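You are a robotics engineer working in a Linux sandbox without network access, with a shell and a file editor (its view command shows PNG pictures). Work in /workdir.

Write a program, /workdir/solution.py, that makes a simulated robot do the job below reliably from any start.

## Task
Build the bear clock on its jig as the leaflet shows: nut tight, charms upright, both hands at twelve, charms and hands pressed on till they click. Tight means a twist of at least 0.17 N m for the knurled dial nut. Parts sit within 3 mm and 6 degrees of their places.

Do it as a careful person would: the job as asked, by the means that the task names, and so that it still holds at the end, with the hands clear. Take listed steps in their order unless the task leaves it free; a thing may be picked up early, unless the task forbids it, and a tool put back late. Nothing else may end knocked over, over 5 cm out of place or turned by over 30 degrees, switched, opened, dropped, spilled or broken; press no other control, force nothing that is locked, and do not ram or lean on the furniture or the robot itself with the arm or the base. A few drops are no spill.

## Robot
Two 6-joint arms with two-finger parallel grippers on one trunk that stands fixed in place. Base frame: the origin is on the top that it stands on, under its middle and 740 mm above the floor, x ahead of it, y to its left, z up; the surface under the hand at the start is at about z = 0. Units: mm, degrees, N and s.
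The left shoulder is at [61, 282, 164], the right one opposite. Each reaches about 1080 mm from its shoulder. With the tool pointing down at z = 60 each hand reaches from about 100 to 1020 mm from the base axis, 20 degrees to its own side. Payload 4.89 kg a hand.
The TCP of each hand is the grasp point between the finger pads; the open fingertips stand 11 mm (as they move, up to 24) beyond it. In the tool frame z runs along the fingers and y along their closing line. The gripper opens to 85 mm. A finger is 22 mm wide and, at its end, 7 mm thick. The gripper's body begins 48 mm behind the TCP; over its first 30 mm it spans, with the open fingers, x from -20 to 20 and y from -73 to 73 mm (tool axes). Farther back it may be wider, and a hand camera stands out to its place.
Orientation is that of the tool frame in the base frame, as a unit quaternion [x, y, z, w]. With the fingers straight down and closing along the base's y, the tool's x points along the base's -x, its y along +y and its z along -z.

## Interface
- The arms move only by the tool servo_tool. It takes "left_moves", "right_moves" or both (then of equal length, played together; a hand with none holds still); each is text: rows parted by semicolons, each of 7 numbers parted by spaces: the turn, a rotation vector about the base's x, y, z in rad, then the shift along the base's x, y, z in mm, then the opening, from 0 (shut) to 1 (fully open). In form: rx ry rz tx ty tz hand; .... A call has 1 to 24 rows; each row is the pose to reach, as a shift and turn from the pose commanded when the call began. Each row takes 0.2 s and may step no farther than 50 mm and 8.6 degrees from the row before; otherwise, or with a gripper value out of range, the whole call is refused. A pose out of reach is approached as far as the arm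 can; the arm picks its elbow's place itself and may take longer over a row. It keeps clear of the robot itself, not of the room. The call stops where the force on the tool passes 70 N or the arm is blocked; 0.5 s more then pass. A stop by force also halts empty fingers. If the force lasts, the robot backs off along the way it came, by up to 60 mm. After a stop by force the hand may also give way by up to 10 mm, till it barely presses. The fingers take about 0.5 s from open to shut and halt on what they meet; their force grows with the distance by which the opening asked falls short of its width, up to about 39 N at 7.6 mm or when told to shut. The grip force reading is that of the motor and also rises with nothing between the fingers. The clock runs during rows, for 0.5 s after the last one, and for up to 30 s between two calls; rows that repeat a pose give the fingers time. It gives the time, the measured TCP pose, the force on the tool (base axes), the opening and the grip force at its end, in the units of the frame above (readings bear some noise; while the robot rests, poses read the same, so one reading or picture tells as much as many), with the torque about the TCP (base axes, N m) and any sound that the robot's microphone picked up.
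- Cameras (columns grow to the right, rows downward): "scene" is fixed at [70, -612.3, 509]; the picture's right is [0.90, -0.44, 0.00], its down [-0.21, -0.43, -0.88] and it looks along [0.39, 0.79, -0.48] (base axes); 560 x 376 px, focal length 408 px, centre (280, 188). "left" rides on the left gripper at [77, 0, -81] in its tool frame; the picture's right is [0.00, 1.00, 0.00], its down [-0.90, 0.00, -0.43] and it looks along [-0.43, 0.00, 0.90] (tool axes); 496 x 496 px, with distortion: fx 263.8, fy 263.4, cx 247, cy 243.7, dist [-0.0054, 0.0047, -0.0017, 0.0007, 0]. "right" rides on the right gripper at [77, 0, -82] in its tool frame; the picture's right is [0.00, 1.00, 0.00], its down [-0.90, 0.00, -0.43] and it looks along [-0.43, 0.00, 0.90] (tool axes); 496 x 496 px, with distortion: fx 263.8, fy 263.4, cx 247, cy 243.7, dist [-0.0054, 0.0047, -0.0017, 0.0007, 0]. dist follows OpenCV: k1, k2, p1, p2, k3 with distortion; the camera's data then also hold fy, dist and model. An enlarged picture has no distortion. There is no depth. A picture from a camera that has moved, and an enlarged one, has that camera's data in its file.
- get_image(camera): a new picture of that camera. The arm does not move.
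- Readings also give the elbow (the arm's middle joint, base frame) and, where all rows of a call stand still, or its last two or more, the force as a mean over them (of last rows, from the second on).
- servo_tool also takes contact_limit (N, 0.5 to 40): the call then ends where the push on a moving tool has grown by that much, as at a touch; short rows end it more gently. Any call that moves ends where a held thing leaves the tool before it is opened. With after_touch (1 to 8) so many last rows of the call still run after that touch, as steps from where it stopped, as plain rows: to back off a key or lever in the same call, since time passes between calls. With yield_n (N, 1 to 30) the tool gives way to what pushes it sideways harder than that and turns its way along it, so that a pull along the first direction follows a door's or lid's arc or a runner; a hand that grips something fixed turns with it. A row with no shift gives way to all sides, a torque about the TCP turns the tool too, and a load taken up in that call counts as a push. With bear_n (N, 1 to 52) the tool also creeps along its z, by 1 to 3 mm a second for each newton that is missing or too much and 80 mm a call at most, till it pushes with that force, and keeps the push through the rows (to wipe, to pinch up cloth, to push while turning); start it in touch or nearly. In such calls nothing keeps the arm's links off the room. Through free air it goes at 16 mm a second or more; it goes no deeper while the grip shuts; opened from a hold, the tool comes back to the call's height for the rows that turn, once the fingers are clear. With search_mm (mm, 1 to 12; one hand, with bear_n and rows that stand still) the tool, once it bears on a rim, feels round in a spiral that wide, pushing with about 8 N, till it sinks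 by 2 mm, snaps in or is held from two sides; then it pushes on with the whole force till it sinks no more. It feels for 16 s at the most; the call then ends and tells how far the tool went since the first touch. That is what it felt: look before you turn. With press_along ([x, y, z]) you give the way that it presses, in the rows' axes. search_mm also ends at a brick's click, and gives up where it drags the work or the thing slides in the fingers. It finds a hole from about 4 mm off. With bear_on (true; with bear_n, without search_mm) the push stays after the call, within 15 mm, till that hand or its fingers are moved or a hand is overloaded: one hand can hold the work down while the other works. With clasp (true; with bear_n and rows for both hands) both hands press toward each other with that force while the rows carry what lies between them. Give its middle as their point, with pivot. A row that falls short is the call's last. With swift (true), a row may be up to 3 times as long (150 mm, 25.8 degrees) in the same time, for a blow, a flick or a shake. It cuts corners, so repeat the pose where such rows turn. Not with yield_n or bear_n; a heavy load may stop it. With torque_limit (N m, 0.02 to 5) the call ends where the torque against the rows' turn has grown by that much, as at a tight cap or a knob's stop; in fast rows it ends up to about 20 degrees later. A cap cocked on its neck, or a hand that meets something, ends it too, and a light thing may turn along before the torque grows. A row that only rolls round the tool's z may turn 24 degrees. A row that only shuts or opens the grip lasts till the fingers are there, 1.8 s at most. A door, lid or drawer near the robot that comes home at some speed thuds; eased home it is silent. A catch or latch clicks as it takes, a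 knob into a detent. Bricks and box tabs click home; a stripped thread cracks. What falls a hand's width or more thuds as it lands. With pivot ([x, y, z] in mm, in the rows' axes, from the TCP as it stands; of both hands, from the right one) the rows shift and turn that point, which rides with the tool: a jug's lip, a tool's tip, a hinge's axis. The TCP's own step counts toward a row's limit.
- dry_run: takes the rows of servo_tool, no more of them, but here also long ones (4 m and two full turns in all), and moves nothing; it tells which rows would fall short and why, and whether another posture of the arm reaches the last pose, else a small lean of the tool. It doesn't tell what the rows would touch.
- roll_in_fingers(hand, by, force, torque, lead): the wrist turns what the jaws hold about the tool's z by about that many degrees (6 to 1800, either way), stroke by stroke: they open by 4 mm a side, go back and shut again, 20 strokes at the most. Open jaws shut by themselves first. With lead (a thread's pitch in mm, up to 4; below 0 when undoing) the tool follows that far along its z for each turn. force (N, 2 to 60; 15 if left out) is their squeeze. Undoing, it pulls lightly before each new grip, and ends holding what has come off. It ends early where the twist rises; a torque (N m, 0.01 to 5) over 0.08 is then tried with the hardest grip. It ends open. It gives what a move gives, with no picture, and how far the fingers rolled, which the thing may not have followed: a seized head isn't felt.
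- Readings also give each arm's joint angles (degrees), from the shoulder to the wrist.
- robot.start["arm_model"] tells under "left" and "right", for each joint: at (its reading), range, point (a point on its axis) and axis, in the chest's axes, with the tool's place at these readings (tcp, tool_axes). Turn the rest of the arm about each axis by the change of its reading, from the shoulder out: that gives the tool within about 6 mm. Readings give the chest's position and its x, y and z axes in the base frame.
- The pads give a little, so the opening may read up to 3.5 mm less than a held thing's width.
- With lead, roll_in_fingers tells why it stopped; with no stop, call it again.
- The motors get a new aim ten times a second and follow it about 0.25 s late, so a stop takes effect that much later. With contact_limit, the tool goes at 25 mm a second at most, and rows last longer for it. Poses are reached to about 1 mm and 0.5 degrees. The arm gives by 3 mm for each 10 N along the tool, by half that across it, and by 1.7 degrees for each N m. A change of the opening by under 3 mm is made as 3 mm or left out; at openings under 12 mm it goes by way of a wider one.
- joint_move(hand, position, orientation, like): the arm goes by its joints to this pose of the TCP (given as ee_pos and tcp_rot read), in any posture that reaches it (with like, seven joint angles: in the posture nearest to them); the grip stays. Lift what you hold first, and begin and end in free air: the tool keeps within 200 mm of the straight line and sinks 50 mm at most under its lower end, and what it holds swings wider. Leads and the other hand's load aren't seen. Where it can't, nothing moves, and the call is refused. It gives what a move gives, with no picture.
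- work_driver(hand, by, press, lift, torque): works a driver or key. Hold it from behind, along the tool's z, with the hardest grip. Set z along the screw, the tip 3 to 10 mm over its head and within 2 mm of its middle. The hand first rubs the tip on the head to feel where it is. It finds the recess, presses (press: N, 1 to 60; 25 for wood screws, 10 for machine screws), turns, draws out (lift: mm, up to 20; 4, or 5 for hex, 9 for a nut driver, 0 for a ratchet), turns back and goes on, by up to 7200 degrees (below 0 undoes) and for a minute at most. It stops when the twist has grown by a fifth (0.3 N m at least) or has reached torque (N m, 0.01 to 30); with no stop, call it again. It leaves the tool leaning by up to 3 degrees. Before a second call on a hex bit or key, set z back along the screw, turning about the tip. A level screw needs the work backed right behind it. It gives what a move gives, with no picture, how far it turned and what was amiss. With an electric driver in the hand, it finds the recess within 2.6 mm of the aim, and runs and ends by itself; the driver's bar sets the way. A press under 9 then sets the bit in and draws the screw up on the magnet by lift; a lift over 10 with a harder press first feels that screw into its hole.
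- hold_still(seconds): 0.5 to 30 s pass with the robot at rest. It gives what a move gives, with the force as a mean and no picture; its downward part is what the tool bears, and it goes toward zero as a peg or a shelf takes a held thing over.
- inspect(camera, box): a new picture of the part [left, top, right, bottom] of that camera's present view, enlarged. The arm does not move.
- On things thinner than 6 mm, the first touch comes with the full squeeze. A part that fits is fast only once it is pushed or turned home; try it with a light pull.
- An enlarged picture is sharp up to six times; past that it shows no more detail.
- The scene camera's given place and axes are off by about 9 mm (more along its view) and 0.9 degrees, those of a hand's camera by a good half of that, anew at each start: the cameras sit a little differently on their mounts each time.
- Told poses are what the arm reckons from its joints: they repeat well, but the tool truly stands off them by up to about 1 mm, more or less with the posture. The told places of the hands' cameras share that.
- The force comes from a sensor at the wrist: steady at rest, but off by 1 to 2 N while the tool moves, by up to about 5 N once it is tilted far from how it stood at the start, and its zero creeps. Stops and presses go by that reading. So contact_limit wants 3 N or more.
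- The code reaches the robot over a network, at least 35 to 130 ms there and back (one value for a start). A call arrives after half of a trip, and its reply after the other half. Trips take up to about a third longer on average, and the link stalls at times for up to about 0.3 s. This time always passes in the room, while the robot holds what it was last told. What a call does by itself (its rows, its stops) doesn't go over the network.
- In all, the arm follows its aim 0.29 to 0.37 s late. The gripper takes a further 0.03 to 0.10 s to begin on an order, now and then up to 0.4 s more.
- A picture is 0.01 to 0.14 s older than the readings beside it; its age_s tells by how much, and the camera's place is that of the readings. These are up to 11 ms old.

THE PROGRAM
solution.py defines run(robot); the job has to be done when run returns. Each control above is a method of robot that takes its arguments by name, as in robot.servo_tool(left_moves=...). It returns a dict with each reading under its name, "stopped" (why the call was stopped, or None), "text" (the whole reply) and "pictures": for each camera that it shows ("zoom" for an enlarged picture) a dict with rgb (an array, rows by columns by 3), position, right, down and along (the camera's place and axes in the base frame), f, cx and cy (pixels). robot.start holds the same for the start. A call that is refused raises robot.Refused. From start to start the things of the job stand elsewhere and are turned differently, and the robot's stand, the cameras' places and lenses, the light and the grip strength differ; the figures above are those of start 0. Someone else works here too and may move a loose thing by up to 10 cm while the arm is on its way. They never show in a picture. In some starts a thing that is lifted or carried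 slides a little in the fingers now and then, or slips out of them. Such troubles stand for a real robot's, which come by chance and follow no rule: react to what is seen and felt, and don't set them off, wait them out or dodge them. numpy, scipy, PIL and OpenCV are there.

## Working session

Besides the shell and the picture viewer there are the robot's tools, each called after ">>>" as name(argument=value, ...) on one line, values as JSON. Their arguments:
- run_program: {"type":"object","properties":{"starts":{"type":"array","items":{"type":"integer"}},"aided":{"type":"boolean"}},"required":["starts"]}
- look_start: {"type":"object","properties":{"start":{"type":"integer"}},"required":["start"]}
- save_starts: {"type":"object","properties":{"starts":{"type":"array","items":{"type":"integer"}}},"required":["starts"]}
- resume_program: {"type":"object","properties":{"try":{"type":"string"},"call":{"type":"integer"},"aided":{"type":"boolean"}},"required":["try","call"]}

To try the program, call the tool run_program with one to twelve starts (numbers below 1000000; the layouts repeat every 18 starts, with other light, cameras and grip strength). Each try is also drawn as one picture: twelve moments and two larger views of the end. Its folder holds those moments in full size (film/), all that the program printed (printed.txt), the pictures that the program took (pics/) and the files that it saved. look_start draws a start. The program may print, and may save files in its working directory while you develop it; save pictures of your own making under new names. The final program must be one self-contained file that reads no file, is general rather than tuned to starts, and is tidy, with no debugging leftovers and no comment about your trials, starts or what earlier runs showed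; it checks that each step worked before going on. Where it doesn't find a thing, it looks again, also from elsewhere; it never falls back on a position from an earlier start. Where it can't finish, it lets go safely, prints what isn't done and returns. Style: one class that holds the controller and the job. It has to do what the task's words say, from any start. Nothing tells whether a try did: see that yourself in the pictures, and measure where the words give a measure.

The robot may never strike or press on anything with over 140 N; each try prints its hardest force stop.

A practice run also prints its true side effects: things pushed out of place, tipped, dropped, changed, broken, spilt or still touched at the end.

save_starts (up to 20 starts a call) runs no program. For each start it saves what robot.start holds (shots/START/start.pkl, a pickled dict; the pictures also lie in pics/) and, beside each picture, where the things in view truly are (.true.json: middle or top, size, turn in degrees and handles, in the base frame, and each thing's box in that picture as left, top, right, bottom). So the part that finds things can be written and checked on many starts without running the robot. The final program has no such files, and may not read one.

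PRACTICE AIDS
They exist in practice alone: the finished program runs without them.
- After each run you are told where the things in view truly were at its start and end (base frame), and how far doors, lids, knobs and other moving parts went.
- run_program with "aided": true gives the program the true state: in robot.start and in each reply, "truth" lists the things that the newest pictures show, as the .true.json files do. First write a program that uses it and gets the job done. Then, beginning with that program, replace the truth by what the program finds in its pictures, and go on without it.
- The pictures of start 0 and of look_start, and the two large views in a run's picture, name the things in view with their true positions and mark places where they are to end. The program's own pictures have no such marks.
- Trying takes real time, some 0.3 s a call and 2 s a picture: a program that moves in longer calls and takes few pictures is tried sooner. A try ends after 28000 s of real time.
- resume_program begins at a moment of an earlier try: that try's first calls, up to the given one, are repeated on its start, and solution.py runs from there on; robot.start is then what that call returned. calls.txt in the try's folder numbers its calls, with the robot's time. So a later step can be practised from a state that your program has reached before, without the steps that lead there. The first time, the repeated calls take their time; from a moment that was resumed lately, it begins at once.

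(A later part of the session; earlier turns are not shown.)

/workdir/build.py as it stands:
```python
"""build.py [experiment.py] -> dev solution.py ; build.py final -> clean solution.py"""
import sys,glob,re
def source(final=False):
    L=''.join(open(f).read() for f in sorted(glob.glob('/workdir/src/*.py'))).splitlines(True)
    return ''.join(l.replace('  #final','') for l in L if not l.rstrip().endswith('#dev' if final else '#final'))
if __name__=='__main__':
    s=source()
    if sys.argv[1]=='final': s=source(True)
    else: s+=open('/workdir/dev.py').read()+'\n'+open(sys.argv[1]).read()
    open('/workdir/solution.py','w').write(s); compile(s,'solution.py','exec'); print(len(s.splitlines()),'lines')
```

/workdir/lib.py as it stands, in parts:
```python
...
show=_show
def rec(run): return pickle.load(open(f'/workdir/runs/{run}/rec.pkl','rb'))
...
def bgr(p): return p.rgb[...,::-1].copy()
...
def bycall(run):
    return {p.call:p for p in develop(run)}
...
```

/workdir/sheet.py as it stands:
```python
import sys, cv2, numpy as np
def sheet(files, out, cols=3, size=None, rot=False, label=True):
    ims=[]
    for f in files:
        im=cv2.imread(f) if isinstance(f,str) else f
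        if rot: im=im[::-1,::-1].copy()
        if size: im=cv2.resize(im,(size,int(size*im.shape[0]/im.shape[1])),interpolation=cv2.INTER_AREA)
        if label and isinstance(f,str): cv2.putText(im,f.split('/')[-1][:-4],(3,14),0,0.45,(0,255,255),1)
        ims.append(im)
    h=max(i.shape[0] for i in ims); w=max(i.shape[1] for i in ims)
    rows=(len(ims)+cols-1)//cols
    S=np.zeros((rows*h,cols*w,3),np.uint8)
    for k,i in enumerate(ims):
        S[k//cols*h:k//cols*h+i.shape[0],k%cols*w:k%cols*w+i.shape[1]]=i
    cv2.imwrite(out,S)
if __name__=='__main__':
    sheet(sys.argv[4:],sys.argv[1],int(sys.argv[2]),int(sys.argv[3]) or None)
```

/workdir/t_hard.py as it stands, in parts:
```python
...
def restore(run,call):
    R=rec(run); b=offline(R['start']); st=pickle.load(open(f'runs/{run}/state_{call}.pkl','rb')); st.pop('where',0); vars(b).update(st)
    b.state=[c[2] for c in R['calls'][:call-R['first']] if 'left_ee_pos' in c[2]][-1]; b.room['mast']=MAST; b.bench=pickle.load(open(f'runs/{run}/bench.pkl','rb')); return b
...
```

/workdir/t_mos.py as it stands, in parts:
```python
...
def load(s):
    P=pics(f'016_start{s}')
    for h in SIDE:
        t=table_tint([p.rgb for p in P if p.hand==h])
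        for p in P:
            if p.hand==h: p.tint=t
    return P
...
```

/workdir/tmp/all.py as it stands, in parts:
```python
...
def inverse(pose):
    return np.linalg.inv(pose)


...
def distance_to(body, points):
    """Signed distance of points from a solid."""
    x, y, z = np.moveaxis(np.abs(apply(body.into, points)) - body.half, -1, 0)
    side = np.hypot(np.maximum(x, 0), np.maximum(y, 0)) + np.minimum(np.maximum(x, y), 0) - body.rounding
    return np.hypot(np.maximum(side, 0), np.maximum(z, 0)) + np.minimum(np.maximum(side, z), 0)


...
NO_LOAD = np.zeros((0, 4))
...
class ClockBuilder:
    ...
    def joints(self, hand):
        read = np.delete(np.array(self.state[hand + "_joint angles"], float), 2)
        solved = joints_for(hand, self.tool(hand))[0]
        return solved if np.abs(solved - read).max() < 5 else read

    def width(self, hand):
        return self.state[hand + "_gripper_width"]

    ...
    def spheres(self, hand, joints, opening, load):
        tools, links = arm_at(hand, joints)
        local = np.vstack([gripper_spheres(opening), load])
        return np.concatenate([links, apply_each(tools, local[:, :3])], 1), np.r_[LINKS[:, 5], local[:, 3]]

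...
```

```bash
cd /workdir && L(){ awk -v a=$2 -v b=$3 '$1>=a && $1<=b && $1 ~ /^[0-9]+$/' runs/030_start$1/log.txt | cut -c1-190; }; declare -f L > L.sh; L 65 640 720; echo; L 67 50 100; echo; L 67 400 470
```

```text
 642 1086.7 held 0.91 0.91 [-0.72 -0.62 -0.92] [-0.    0.   -2.58]
 643 1086.7 base 0.93 (305.0 359.2 72.1 yaw -90.2 tilt 0.0)
 649 1097.2 pushed 22 [ 0.34 -0.25 -0.16] ['snap'] False
 653 1101.1 base 0.99 (305.0 358.8 72.0 yaw -90.2 tilt 0.0)
 654 1101.1 seated hour hand 0.88 (-0.2 -0.1 -0.4 yaw 0.4 tilt 0.0)
 654 1101.1 ===== minute hand
 660 1110.1 examined minute hand [ 337.19 -111.67   10.49] 2 0.8 ('(319.8 -138.2 0.3 yaw -42.5 tilt 0.0)', np.float64(0.3))
 660 1110.1 grip right True cost 3.69 dir 102 pitch 0.0 own 3.4
 664 1115.6 standoff 0.07 (318.3 -138.9 0.0 yaw -42.4 tilt 0.0) [-1.54 -0.62  0.  ]
 664 1115.6 RECOVER minute hand [ 319.81 -138.25    0.  ] None
 676 1129.3 examined minute hand [ 410.79 -124.66   10.89] 2 0.8 ('(391.5 -149.8 0.2 yaw -48.0 tilt 0.0)', np.float64(0.2))
 676 1129.3 grip right True cost 3.69 dir 114 pitch 0.0 own 3.4
 680 1134.6 standoff 0.71 (391.9 -149.8 0.0 yaw -48.1 tilt 0.0) [0.36 0.02 0.  ]
 682 1137.7 down [-0.26  0.36 -0.17] False
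 683 1139.0 shut 15.6 15.91
 687 1145.3 held 0.85 0.85 [ 1.02 -0.49 -1.48] [ 0.  -0.  -0.1]
 688 1145.3 base 0.93 (305.0 358.9 72.0 yaw -90.2 tilt 0.0)
 691 1151.9 pushed 22 [0.8  0.52 6.39] [] False
 695 1155.3 held 0.73 0.78 [-0.59  0.07  0.69] [0.05 4.85 3.8 ]
 696 1155.3 base 0.96 (304.7 358.7 72.0 yaw -90.2 tilt 0.0)
 702 1165.5 pushed 22 [-0.12 -0.37  5.77] [] False
 703 1175.3 SEARCHED [ 0.48 -0.27 -0.53] []
 704 1178.8 pushed 32 [ 0.78  0.23 -1.23] []  0.0]
 708 1183.6 base 0.96 (304.7 358.2 71.9 yaw -89.8 tilt 0.0)
 709 1183.6 seated minute hand 0.67 (-0.1 -0.1 1.5 yaw -3.3 tilt 0.0)
 709 1183.6 PRESS ON
 712 1191.3 pushed 38 [-0.48  0.4  -0.01] ['snap'] t_gripper_width: 4.8
 716 1194.7 base 0.96 (305.0 358.2 72.0 yaw -89.8 tilt 0.0)
 717 1194.7 seated minute hand 0.79 (-0.2 -0.1 -0.3 yaw -3.1 tilt 0.0)

  55   95.7 calibrated right 0.69 (304.6 358.9 0.0 yaw -90.1 tilt 0.0) [-0.56 -2.39 -2.05]
  55   95.7 ===== movement
  64  116.0 examined movement [507.06 420.36  10.49] 2 0.69 ('(505.0 420.2 -0.5 yaw -23.8 tilt 0.0)', np.float64(-0.5))
  64  116.0 grip left True cost 4.75 dir 90 pitch 0.0 own 0.0
  68  122.2 standoff 0.53 (504.5 419.8 -0.0 yaw -23.8 tilt 0.0) [-0.48 -0.44 -0.  ]
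  70  125.5 down [ 0.18  0.02 -0.42] False
  71  127.6 shut 56.0 56.0
  75  133.1 held 0.58 0.58 [-0.08 -0.51 -0.22] [-0.   -0.   -0.95]
  76  133.1 base 0.73 (305.1 359.4 -0.4 yaw -90.1 tilt 0.0)
  82  141.8 pushed 7 [ 0.65 -0.12  6.21] [] False
  86  145.4 held 0.61 0.61 [-0.1  -0.06 -0.25] [-0.   -0.   -0.07]
  87  145.4 base 0.75 (305.1 359.2 -0.2 yaw -90.1 tilt 0.1)
  93  155.2 pushed 7 [-0.04  0.48  0.46] [] False
  97  159.2 base 0.71 (305.2 359.3 -0.1 yaw -90.1 tilt 0.1)
  98  159.2 seated movement 0.53 (-0.3 0.1 -0.1 yaw -0.1 tilt 0.0)
  98  159.2 ===== dial

 403  806.1 base 0.98 (305.1 359.4 71.4 yaw -87.8 tilt 0.0)
 404  806.1 seated heart 0.83 (0.0 0.0 0.3 yaw -3.8 tilt 0.0)
 404  806.1 TURN HOME
 407  810.4 down [ 0.16 -0.06 -0.34] False
 408  811.7 shut 25.9 25.2
 413  817.2 base 0.99 (305.2 359.4 71.4 yaw -87.8 tilt 0.0)
 414  817.2 seated heart 0.86 (0.0 -0.1 0.3 yaw -3.6 tilt 0.0)
 414  817.2 TURN HOME
 417  821.6 down [0.18 0.22 0.29] False
 418  823.2 shut 25.9 25.2
 423  828.8 base 0.98 (305.0 359.4 71.4 yaw -87.7 tilt 0.0)
 424  828.8 seated heart 0.89 (0.0 0.0 0.3 yaw -3.7 tilt 0.0)
 424  828.8 TURN HOME
 427  833.6 down [-0.07 -0.31 -0.47] False
 428  835.0 shut 25.9 25.2
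 433  840.5 base 0.98 (304.9 359.4 71.6 yaw -87.7 tilt 0.0)
 434  840.5 seated heart 0.87 (0.1 0.2 2.1 yaw 2.3 tilt 0.0)
 434  840.5 PRESS ON
 437  848.2 pushed 38 [0.68 0.06 0.33] ['snap', 'pop', 'snap'] False
 441  852.0 base 0.98 (305.2 359.6 71.4 yaw -87.7 tilt 0.0)
 442  852.0 seated heart 0.86 (0.0 -0.0 0.4 yaw 2.4 tilt 0.0)
 442  852.0 ===== heart at 4
 450  871.7 examined heart [179.15 284.13  11.39] 2 0.78 ('(181.0 277.9 1.4 yaw 24.1 tilt 37.0)', np.float64(-0.9))
 450  871.7 grip right False cost 12.88 dir 54 pitch -30.0 own 1.75
 455  882.2 standoff 0.87 (180.3 277.9 2.3 yaw 24.4 tilt 37.0) [-0.64 -0.04  0.  ]
 457  885.3 down [ 0.29 -0.24  0.33] False
 458  886.7 shut 25.9 26.79
 461  889.4 held 0.86 0.86 [-0.9   0.11  1.16] [ 0.    0.   -1.14]
 463  897.2 set down [ 420.   -120.89    0.  ] short 0 lean -30.0 drop 0.0
```

```bash
cd /workdir && cat > t_x.py <<'E'
from lib import *
ims=[]
P=bycall('030_start65'); print([c for c in P if c>680])
ims+=[bgr(P[c]) for c in (695,709,717)]
P=bycall('030_start67'); print([c for c in P if 55<c<100])
ims+=[bgr(P[c]) for c in sorted(P) if 55<c<69]+[bgr(P[98])]
sheet(ims,'tmp/a.png',4,400)
E
python3 t_x.py; . ./L.sh; L 67 373 403 | cut -c1-260
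```

```text
[687, 688, 695, 696, 708, 709, 716, 717]
[61, 64, 68, 75, 76, 86, 87, 97, 98]
 373  763.0 set down [480.   519.11   0.  ] short 0 lean 41.05 drop 0.0
 378  771.3 MOVE FAILED left stopped in row 3 (left hand): the arm was blocked (upper arm on something outside); the commanded pose is now the measured one 16.56 0.85  turn about the tool's 
 384  778.8 examined heart [483.78 521.33  11.97] 2 0.8 ('(480.5 518.6 0.9 yaw -48.0 tilt 0.0)', np.float64(0.9))
 384  778.8 grip left True cost -18.93 dir 126 pitch 0.0 own 0.9
 388  785.0 standoff 0.9 (480.7 518.6 0.0 yaw -48.2 tilt 0.0) [0.23 0.03 0.  ]
 390  788.3 down [ 0.23  0.1  -0.08] False
 391  789.6 shut 25.9 26.79
 395  794.9 held 0.94 0.94 [ 0.07 -0.54  0.32] [0.   0.   0.95]
 396  794.9 base 0.98 (305.1 359.5 71.4 yaw -87.8 tilt 0.0)
 399  802.1 pushed 22 [ 0.1  -0.45 -0.4 ] ['snap'] False
 403  806.1 base 0.98 (305.1 359.4 71.4 yaw -87.8 tilt 0.0)
```

View /workdir/tmp/a.png

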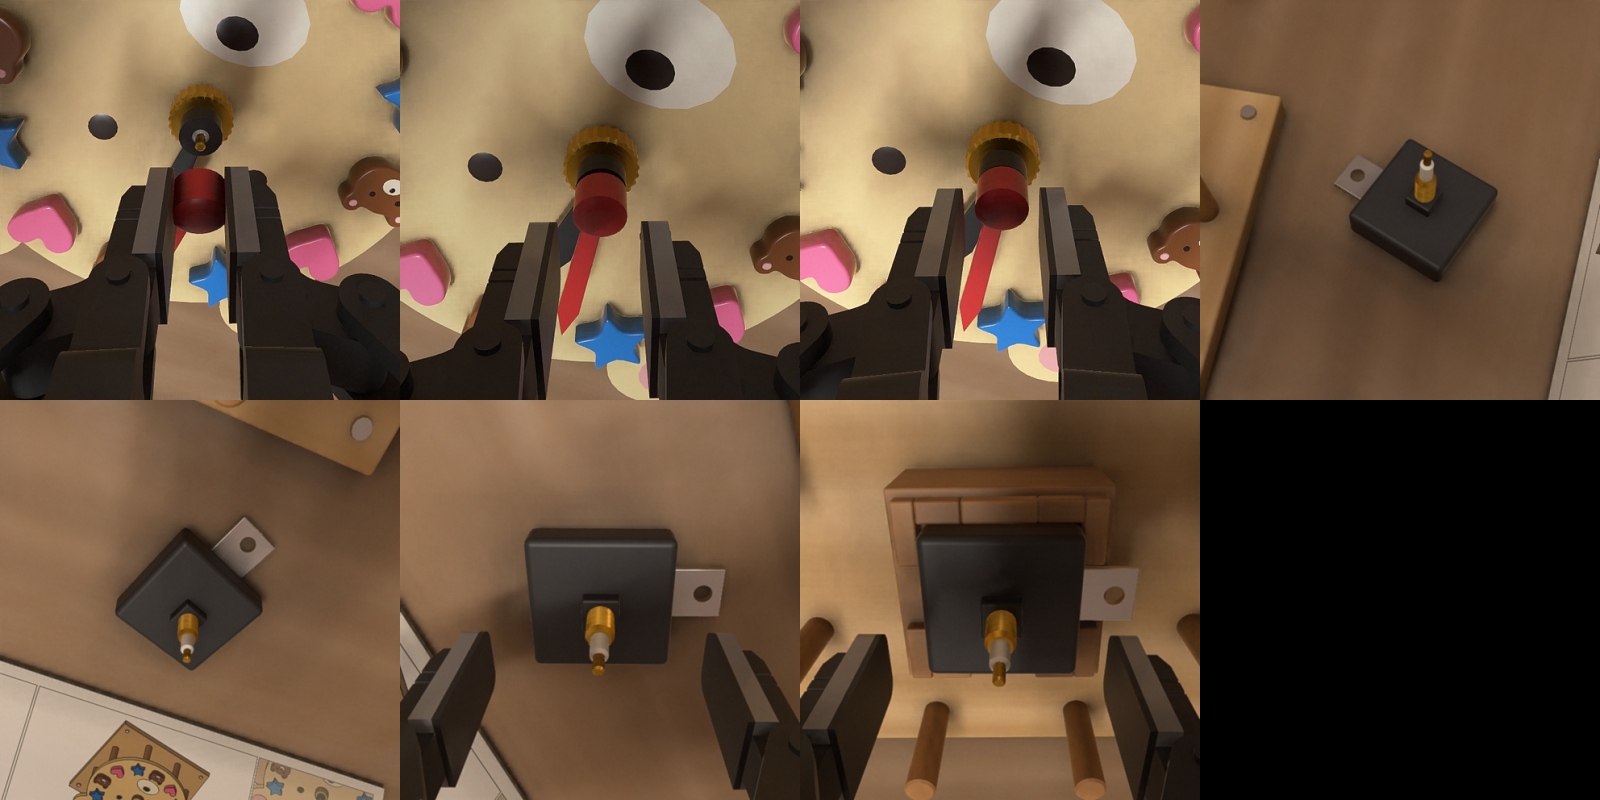

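```bash
cd /workdir && cat > t_x.py <<'E'
from t_hard import *
R=rec('030_start67'); b=restore('030_start67',[int(l.split()[0]) for l in open('runs/030_start67/log.txt') if '===== heart at 1\n' in l][0])
for c in (376,377,378):
    rep=R['calls'][c-1][2]; print(c,rep['left_ee_pos'],rep['left_joint angles'],rep['left_elbow'],rep['left_ft_force'])
b.state=rep; q=b.joints('left'); C,r=b.spheres('left',q,b.width('left'),NO_LOAD); C=C[0]
for n,g in b.room.items():
    if g:
        d=np.min([distance_to(B,C)-r for B in g],0); print(n,round(d.min(),1),d.argmin(),C[d.argmin()].round())
print(C[:17].round().tolist()); print(rep['text'][:300])
print(show(b.jig), [ (inverse(B.into)[:3,3].round(),B.half) for B in b.room['block']])
E
python3 t_x.py
```

```text
376 [472.8, 532.7, 28.8] [-55.8, 12.6, 0.0, 135.4, 127.3, 53.5, 57.4] [118.2, 492.9, 579.1] [-0.6, 0.7, 1.1]
377 [459.6, 555.1, 67.5] [-58.9, 6.7, 0.0, 132.4, 116.6, 55.2, 53.6] [92.0, 459.0, 586.0] [-0.4, 0.4, 0.2]
378 [433.4, 603.8, 72.8] [-65.4, 7.1, 0.0, 129.6, 111.0, 57.8, 47.4] [88.1, 465.1, 586.0] [-0.6, 0.4, 0.7]
table 47.8 39 [416. 586.  48.]
mast 281.6 4 [201. 356. 164.]
clutter 19.8 39 [416. 586.  48.]
unexplored 126.5 32 [348. 746. 269.]
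walls 207.7 32 [348. 746. 269.]
jig 43.8 4 [201. 356. 164.]
dial 29.0 4 [201. 356. 164.]
block 25.3 61 [395. 607.  88.]
rack 154.9 4 [201. 356. 164.]
leaflet 146.7 80 [466. 596.  62.]
spindle 54.7 4 [201. 356. 164.]
mounted 20.9 4 [201. 356. 164.]
[[60.0, 420.0, 164.0], [96.0, 403.0, 164.0], [133.0, 387.0, 164.0], [169.0, 370.0, 164.0], [201.0, 356.0, 164.0], [189.0, 369.0, 224.0], [191.0, 374.0, 268.0], [193.0, 379.0, 313.0], [195.0, 384.0, 358.0], [198.0, 389.0, 402.0], [200.0, 394.0, 447.0], [202.0, 399.0, 492.0], [205.0, 404.0, 536.0], [91.0, 463.0, 586.0], [132.0, 444.0, 586.0], [173.0, 426.0, 586.0], [213.0, 407.0, 586.0]]
clock: 771.3
left_ee_pos: [433.4, 603.8, 72.8]
left_tcp_rot: [0.814, -0.467, 0.301, 0.168]
left_ft_force: [-0.6, 0.4, 0.7]
left_torque: [0.0, -0.07, 0.1]
left_gripper_width: 32.5
left_grip_force: 0.2
left_joint angles: [-65.4, 7.1, 0.0, 129.6, 111.0, 57.8, 47.4]
left_elbow: [88.1, 465.1, 586.0]
righ
(305.1 359.1 0.0 yaw -90.1 tilt 0.0) [(array([301., 652.,  30.]), array([ 0.  ,  0.  , 30.26]))]
```

```bash
cd /workdir && cat > t_x.py <<'E'
from t_hard import *
for d in sorted(glob.glob('runs/024_*')+glob.glob('runs/030_*')):
    run=d[5:]; R=rec(run); log=open(d+'/log.txt').read().splitlines()
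    marks={l.split('===== ')[1]:int(l.split()[0]) for l in log if '=====' in l}
    if 'bear at 9' not in marks: continue
    jig=pickle.load(open(f"{d}/state_{marks['bear at 9']}.pkl",'rb'))['jig'][:2,3].round()
    out=[]
    for a,e in (('nut','bear at 9'),('bear at 9',None)):
        q=np.array([c[2]['left_joint angles'] for c in R['calls'][marks[a]:marks.get(e)] if isinstance(c[2],dict) and 'left_ee_pos' in c[2]])
        i=q[:,0].argmin(); out.append((q[i,0],q[i,1]))
    print(run,jig,[(float(a),float(b)) for a,b in out])
R=rec('030_start67')
for c in range(377,385):
    rep=R['calls'][c-1][2]
    if 'left_ee_pos' in rep: print(c,rep['left_joint angles'],rep['stopped'])
E
python3 t_x.py
```

```text
024_start0 [306. 260.] [(-5.2, 6.2), (-59.1, -24.9)]
024_start1 [306. 260.] [(-23.1, 14.7), (-45.0, -22.9)]
024_start17 [304. 360.] [(-22.0, -24.4), (-40.4, -38.5)]
024_start3 [306. 161.] [(13.4, 31.2), (-50.4, 2.3)]
024_start5 [255. 308.] [(-8.0, -45.3), (90.1, -21.8)]
024_start7 [255. 710.] [(-126.6, -45.2), (-62.2, -14.6)]
030_start56 [305. 359.] [(-33.0, -43.5), (-102.6, -8.6)]
030_start58 [305. 361.] [(-19.0, -34.4), (-55.2, 15.5)]
030_start61 [254. 710.] [(-107.9, -13.4), (-144.3, -11.6)]
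030_start63 [304. 359.] [(-18.7, -34.1), (-40.0, -39.2)]
030_start64 [304. 360.] [(-42.6, 17.5), (-40.0, -39.3)]
030_start65 [305. 359.] [(-18.9, -33.7), (-38.8, -40.1)]
030_start67 [305. 359.] [(-19.1, -33.9), (-65.4, 7.1)]
030_start68 [306. 260.] [(3.6, -24.5), (-19.6, 10.0)]
030_start69 [256. 309.] [(-10.7, 14.3), (-20.3, 3.6)]
030_start70 [304. 261.] [(-20.0, 9.3), (-44.2, -6.5)]
030_start71 [304. 360.] [(-21.2, -21.7), (-39.7, -39.2)]
377 [-58.9, 6.7, 0.0, 132.4, 116.6, 55.2, 53.6] None
378 [-65.4, 7.1, 0.0, 129.6, 111.0, 57.8, 47.4] stopped in row 3 (left hand): the arm was blocked (upper arm on something outside); the commanded pose is now the measured one
379 [-58.9, 17.1, 0.0, 113.9, 98.7, 65.3, 33.9] None
380 [-58.9, 17.1, 0.0, 113.9, 98.8, 65.3, 33.9] None
382 [-28.1, -9.0, 0.0, 141.1, 156.0, 94.6, 10.7] None
383 [-28.1, -9.0, 0.0, 141.1, 155.9, 94.6, 10.7] None
```

View /workdir/runs/030_start67/film.png

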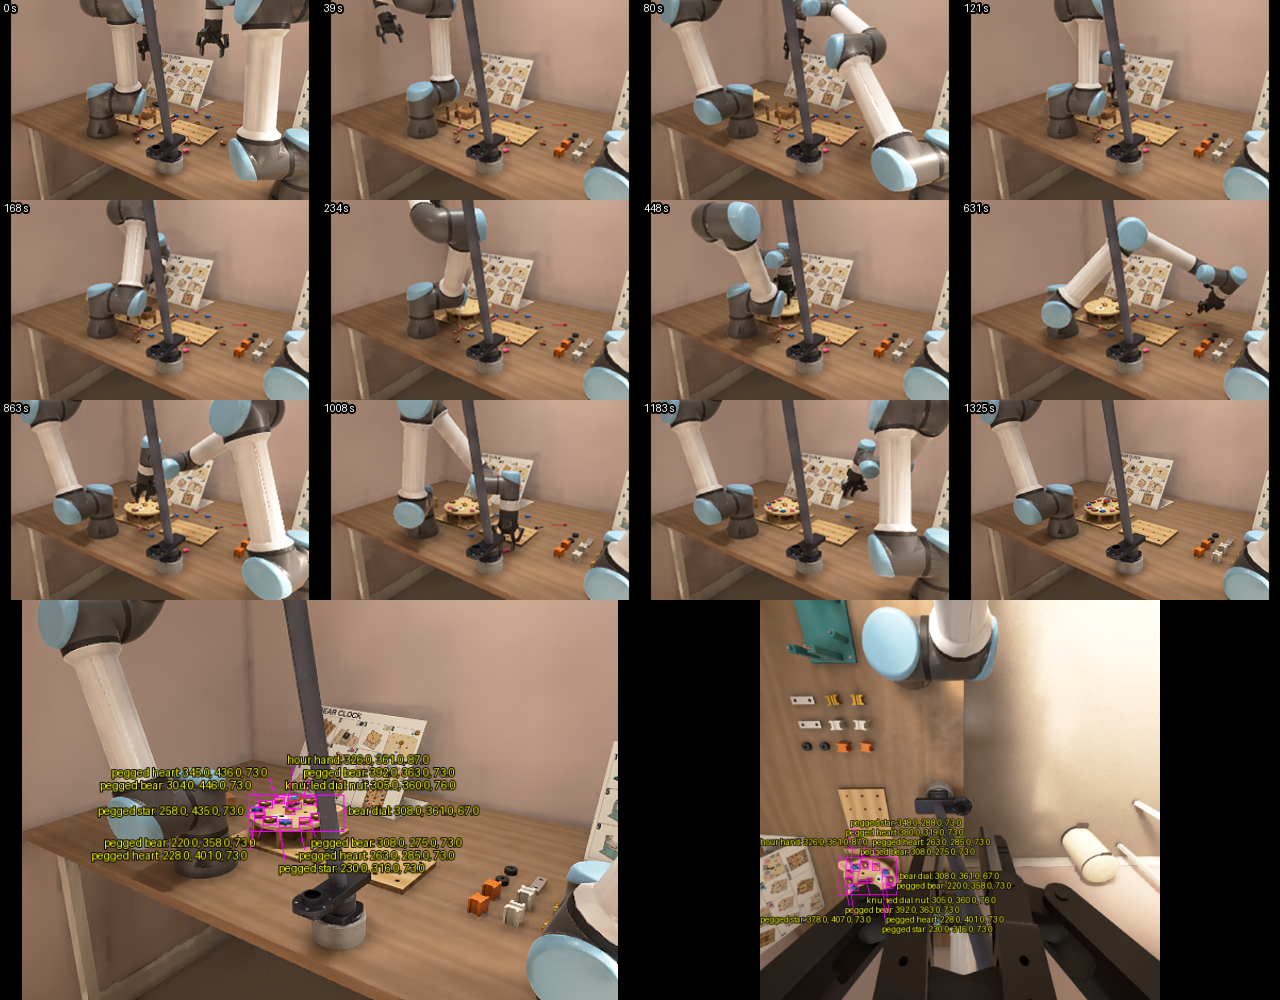

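```bash
cd /workdir; wc -l src/*.py; cat job.sh st.sh L.sh
```

```text
   206 src/a_head.py
   205 src/b_models.py
   336 src/c_vision.py
   265 src/d_motion.py
    95 src/e_survey.py
   130 src/f_parts.py
   250 src/g_grasp.py
   172 src/h_fit.py
   146 src/i_dial.py
    81 src/j_job.py
  1886 total
#!/bin/bash
# job.sh [until [run]] : dev build of the job (first <until> steps); resumes find their state by the clock
cd /workdir; cp e_job.py tmp/e.py
echo "UNTIL=${1:-0}; RESUME='$2'" >> tmp/e.py
python3 build.py tmp/e.py
#!/bin/bash
# st.sh RUNPREFIX : condensed story of each run
for d in /workdir/runs/$1*; do echo "## $(basename $d): $(tail -1 $d/log.txt | cut -c1-60)"
awk '/=====/{step=$4" "$5" "$6} /RECOVER|SEARCHED|NO GRIP|TURN HOME|NUDGE|PRESS ON|WIGGLE|MOVE FAILED|DIAL RETRY|no route|set down/{w=$3; if(w=="set")w="relay"; if(step!=last){printf "%s%s[%s]:", (last==""?"":"; "), step,$1; last=step}; printf " %s", w} END{print ""}' $d/log.txt; done
L () 
{ 
    awk -v a=$2 -v b=$3 '$1>=a && $1<=b && $1 ~ /^[0-9]+$/' runs/030_start$1/log.txt | cut -c1-190
}
```

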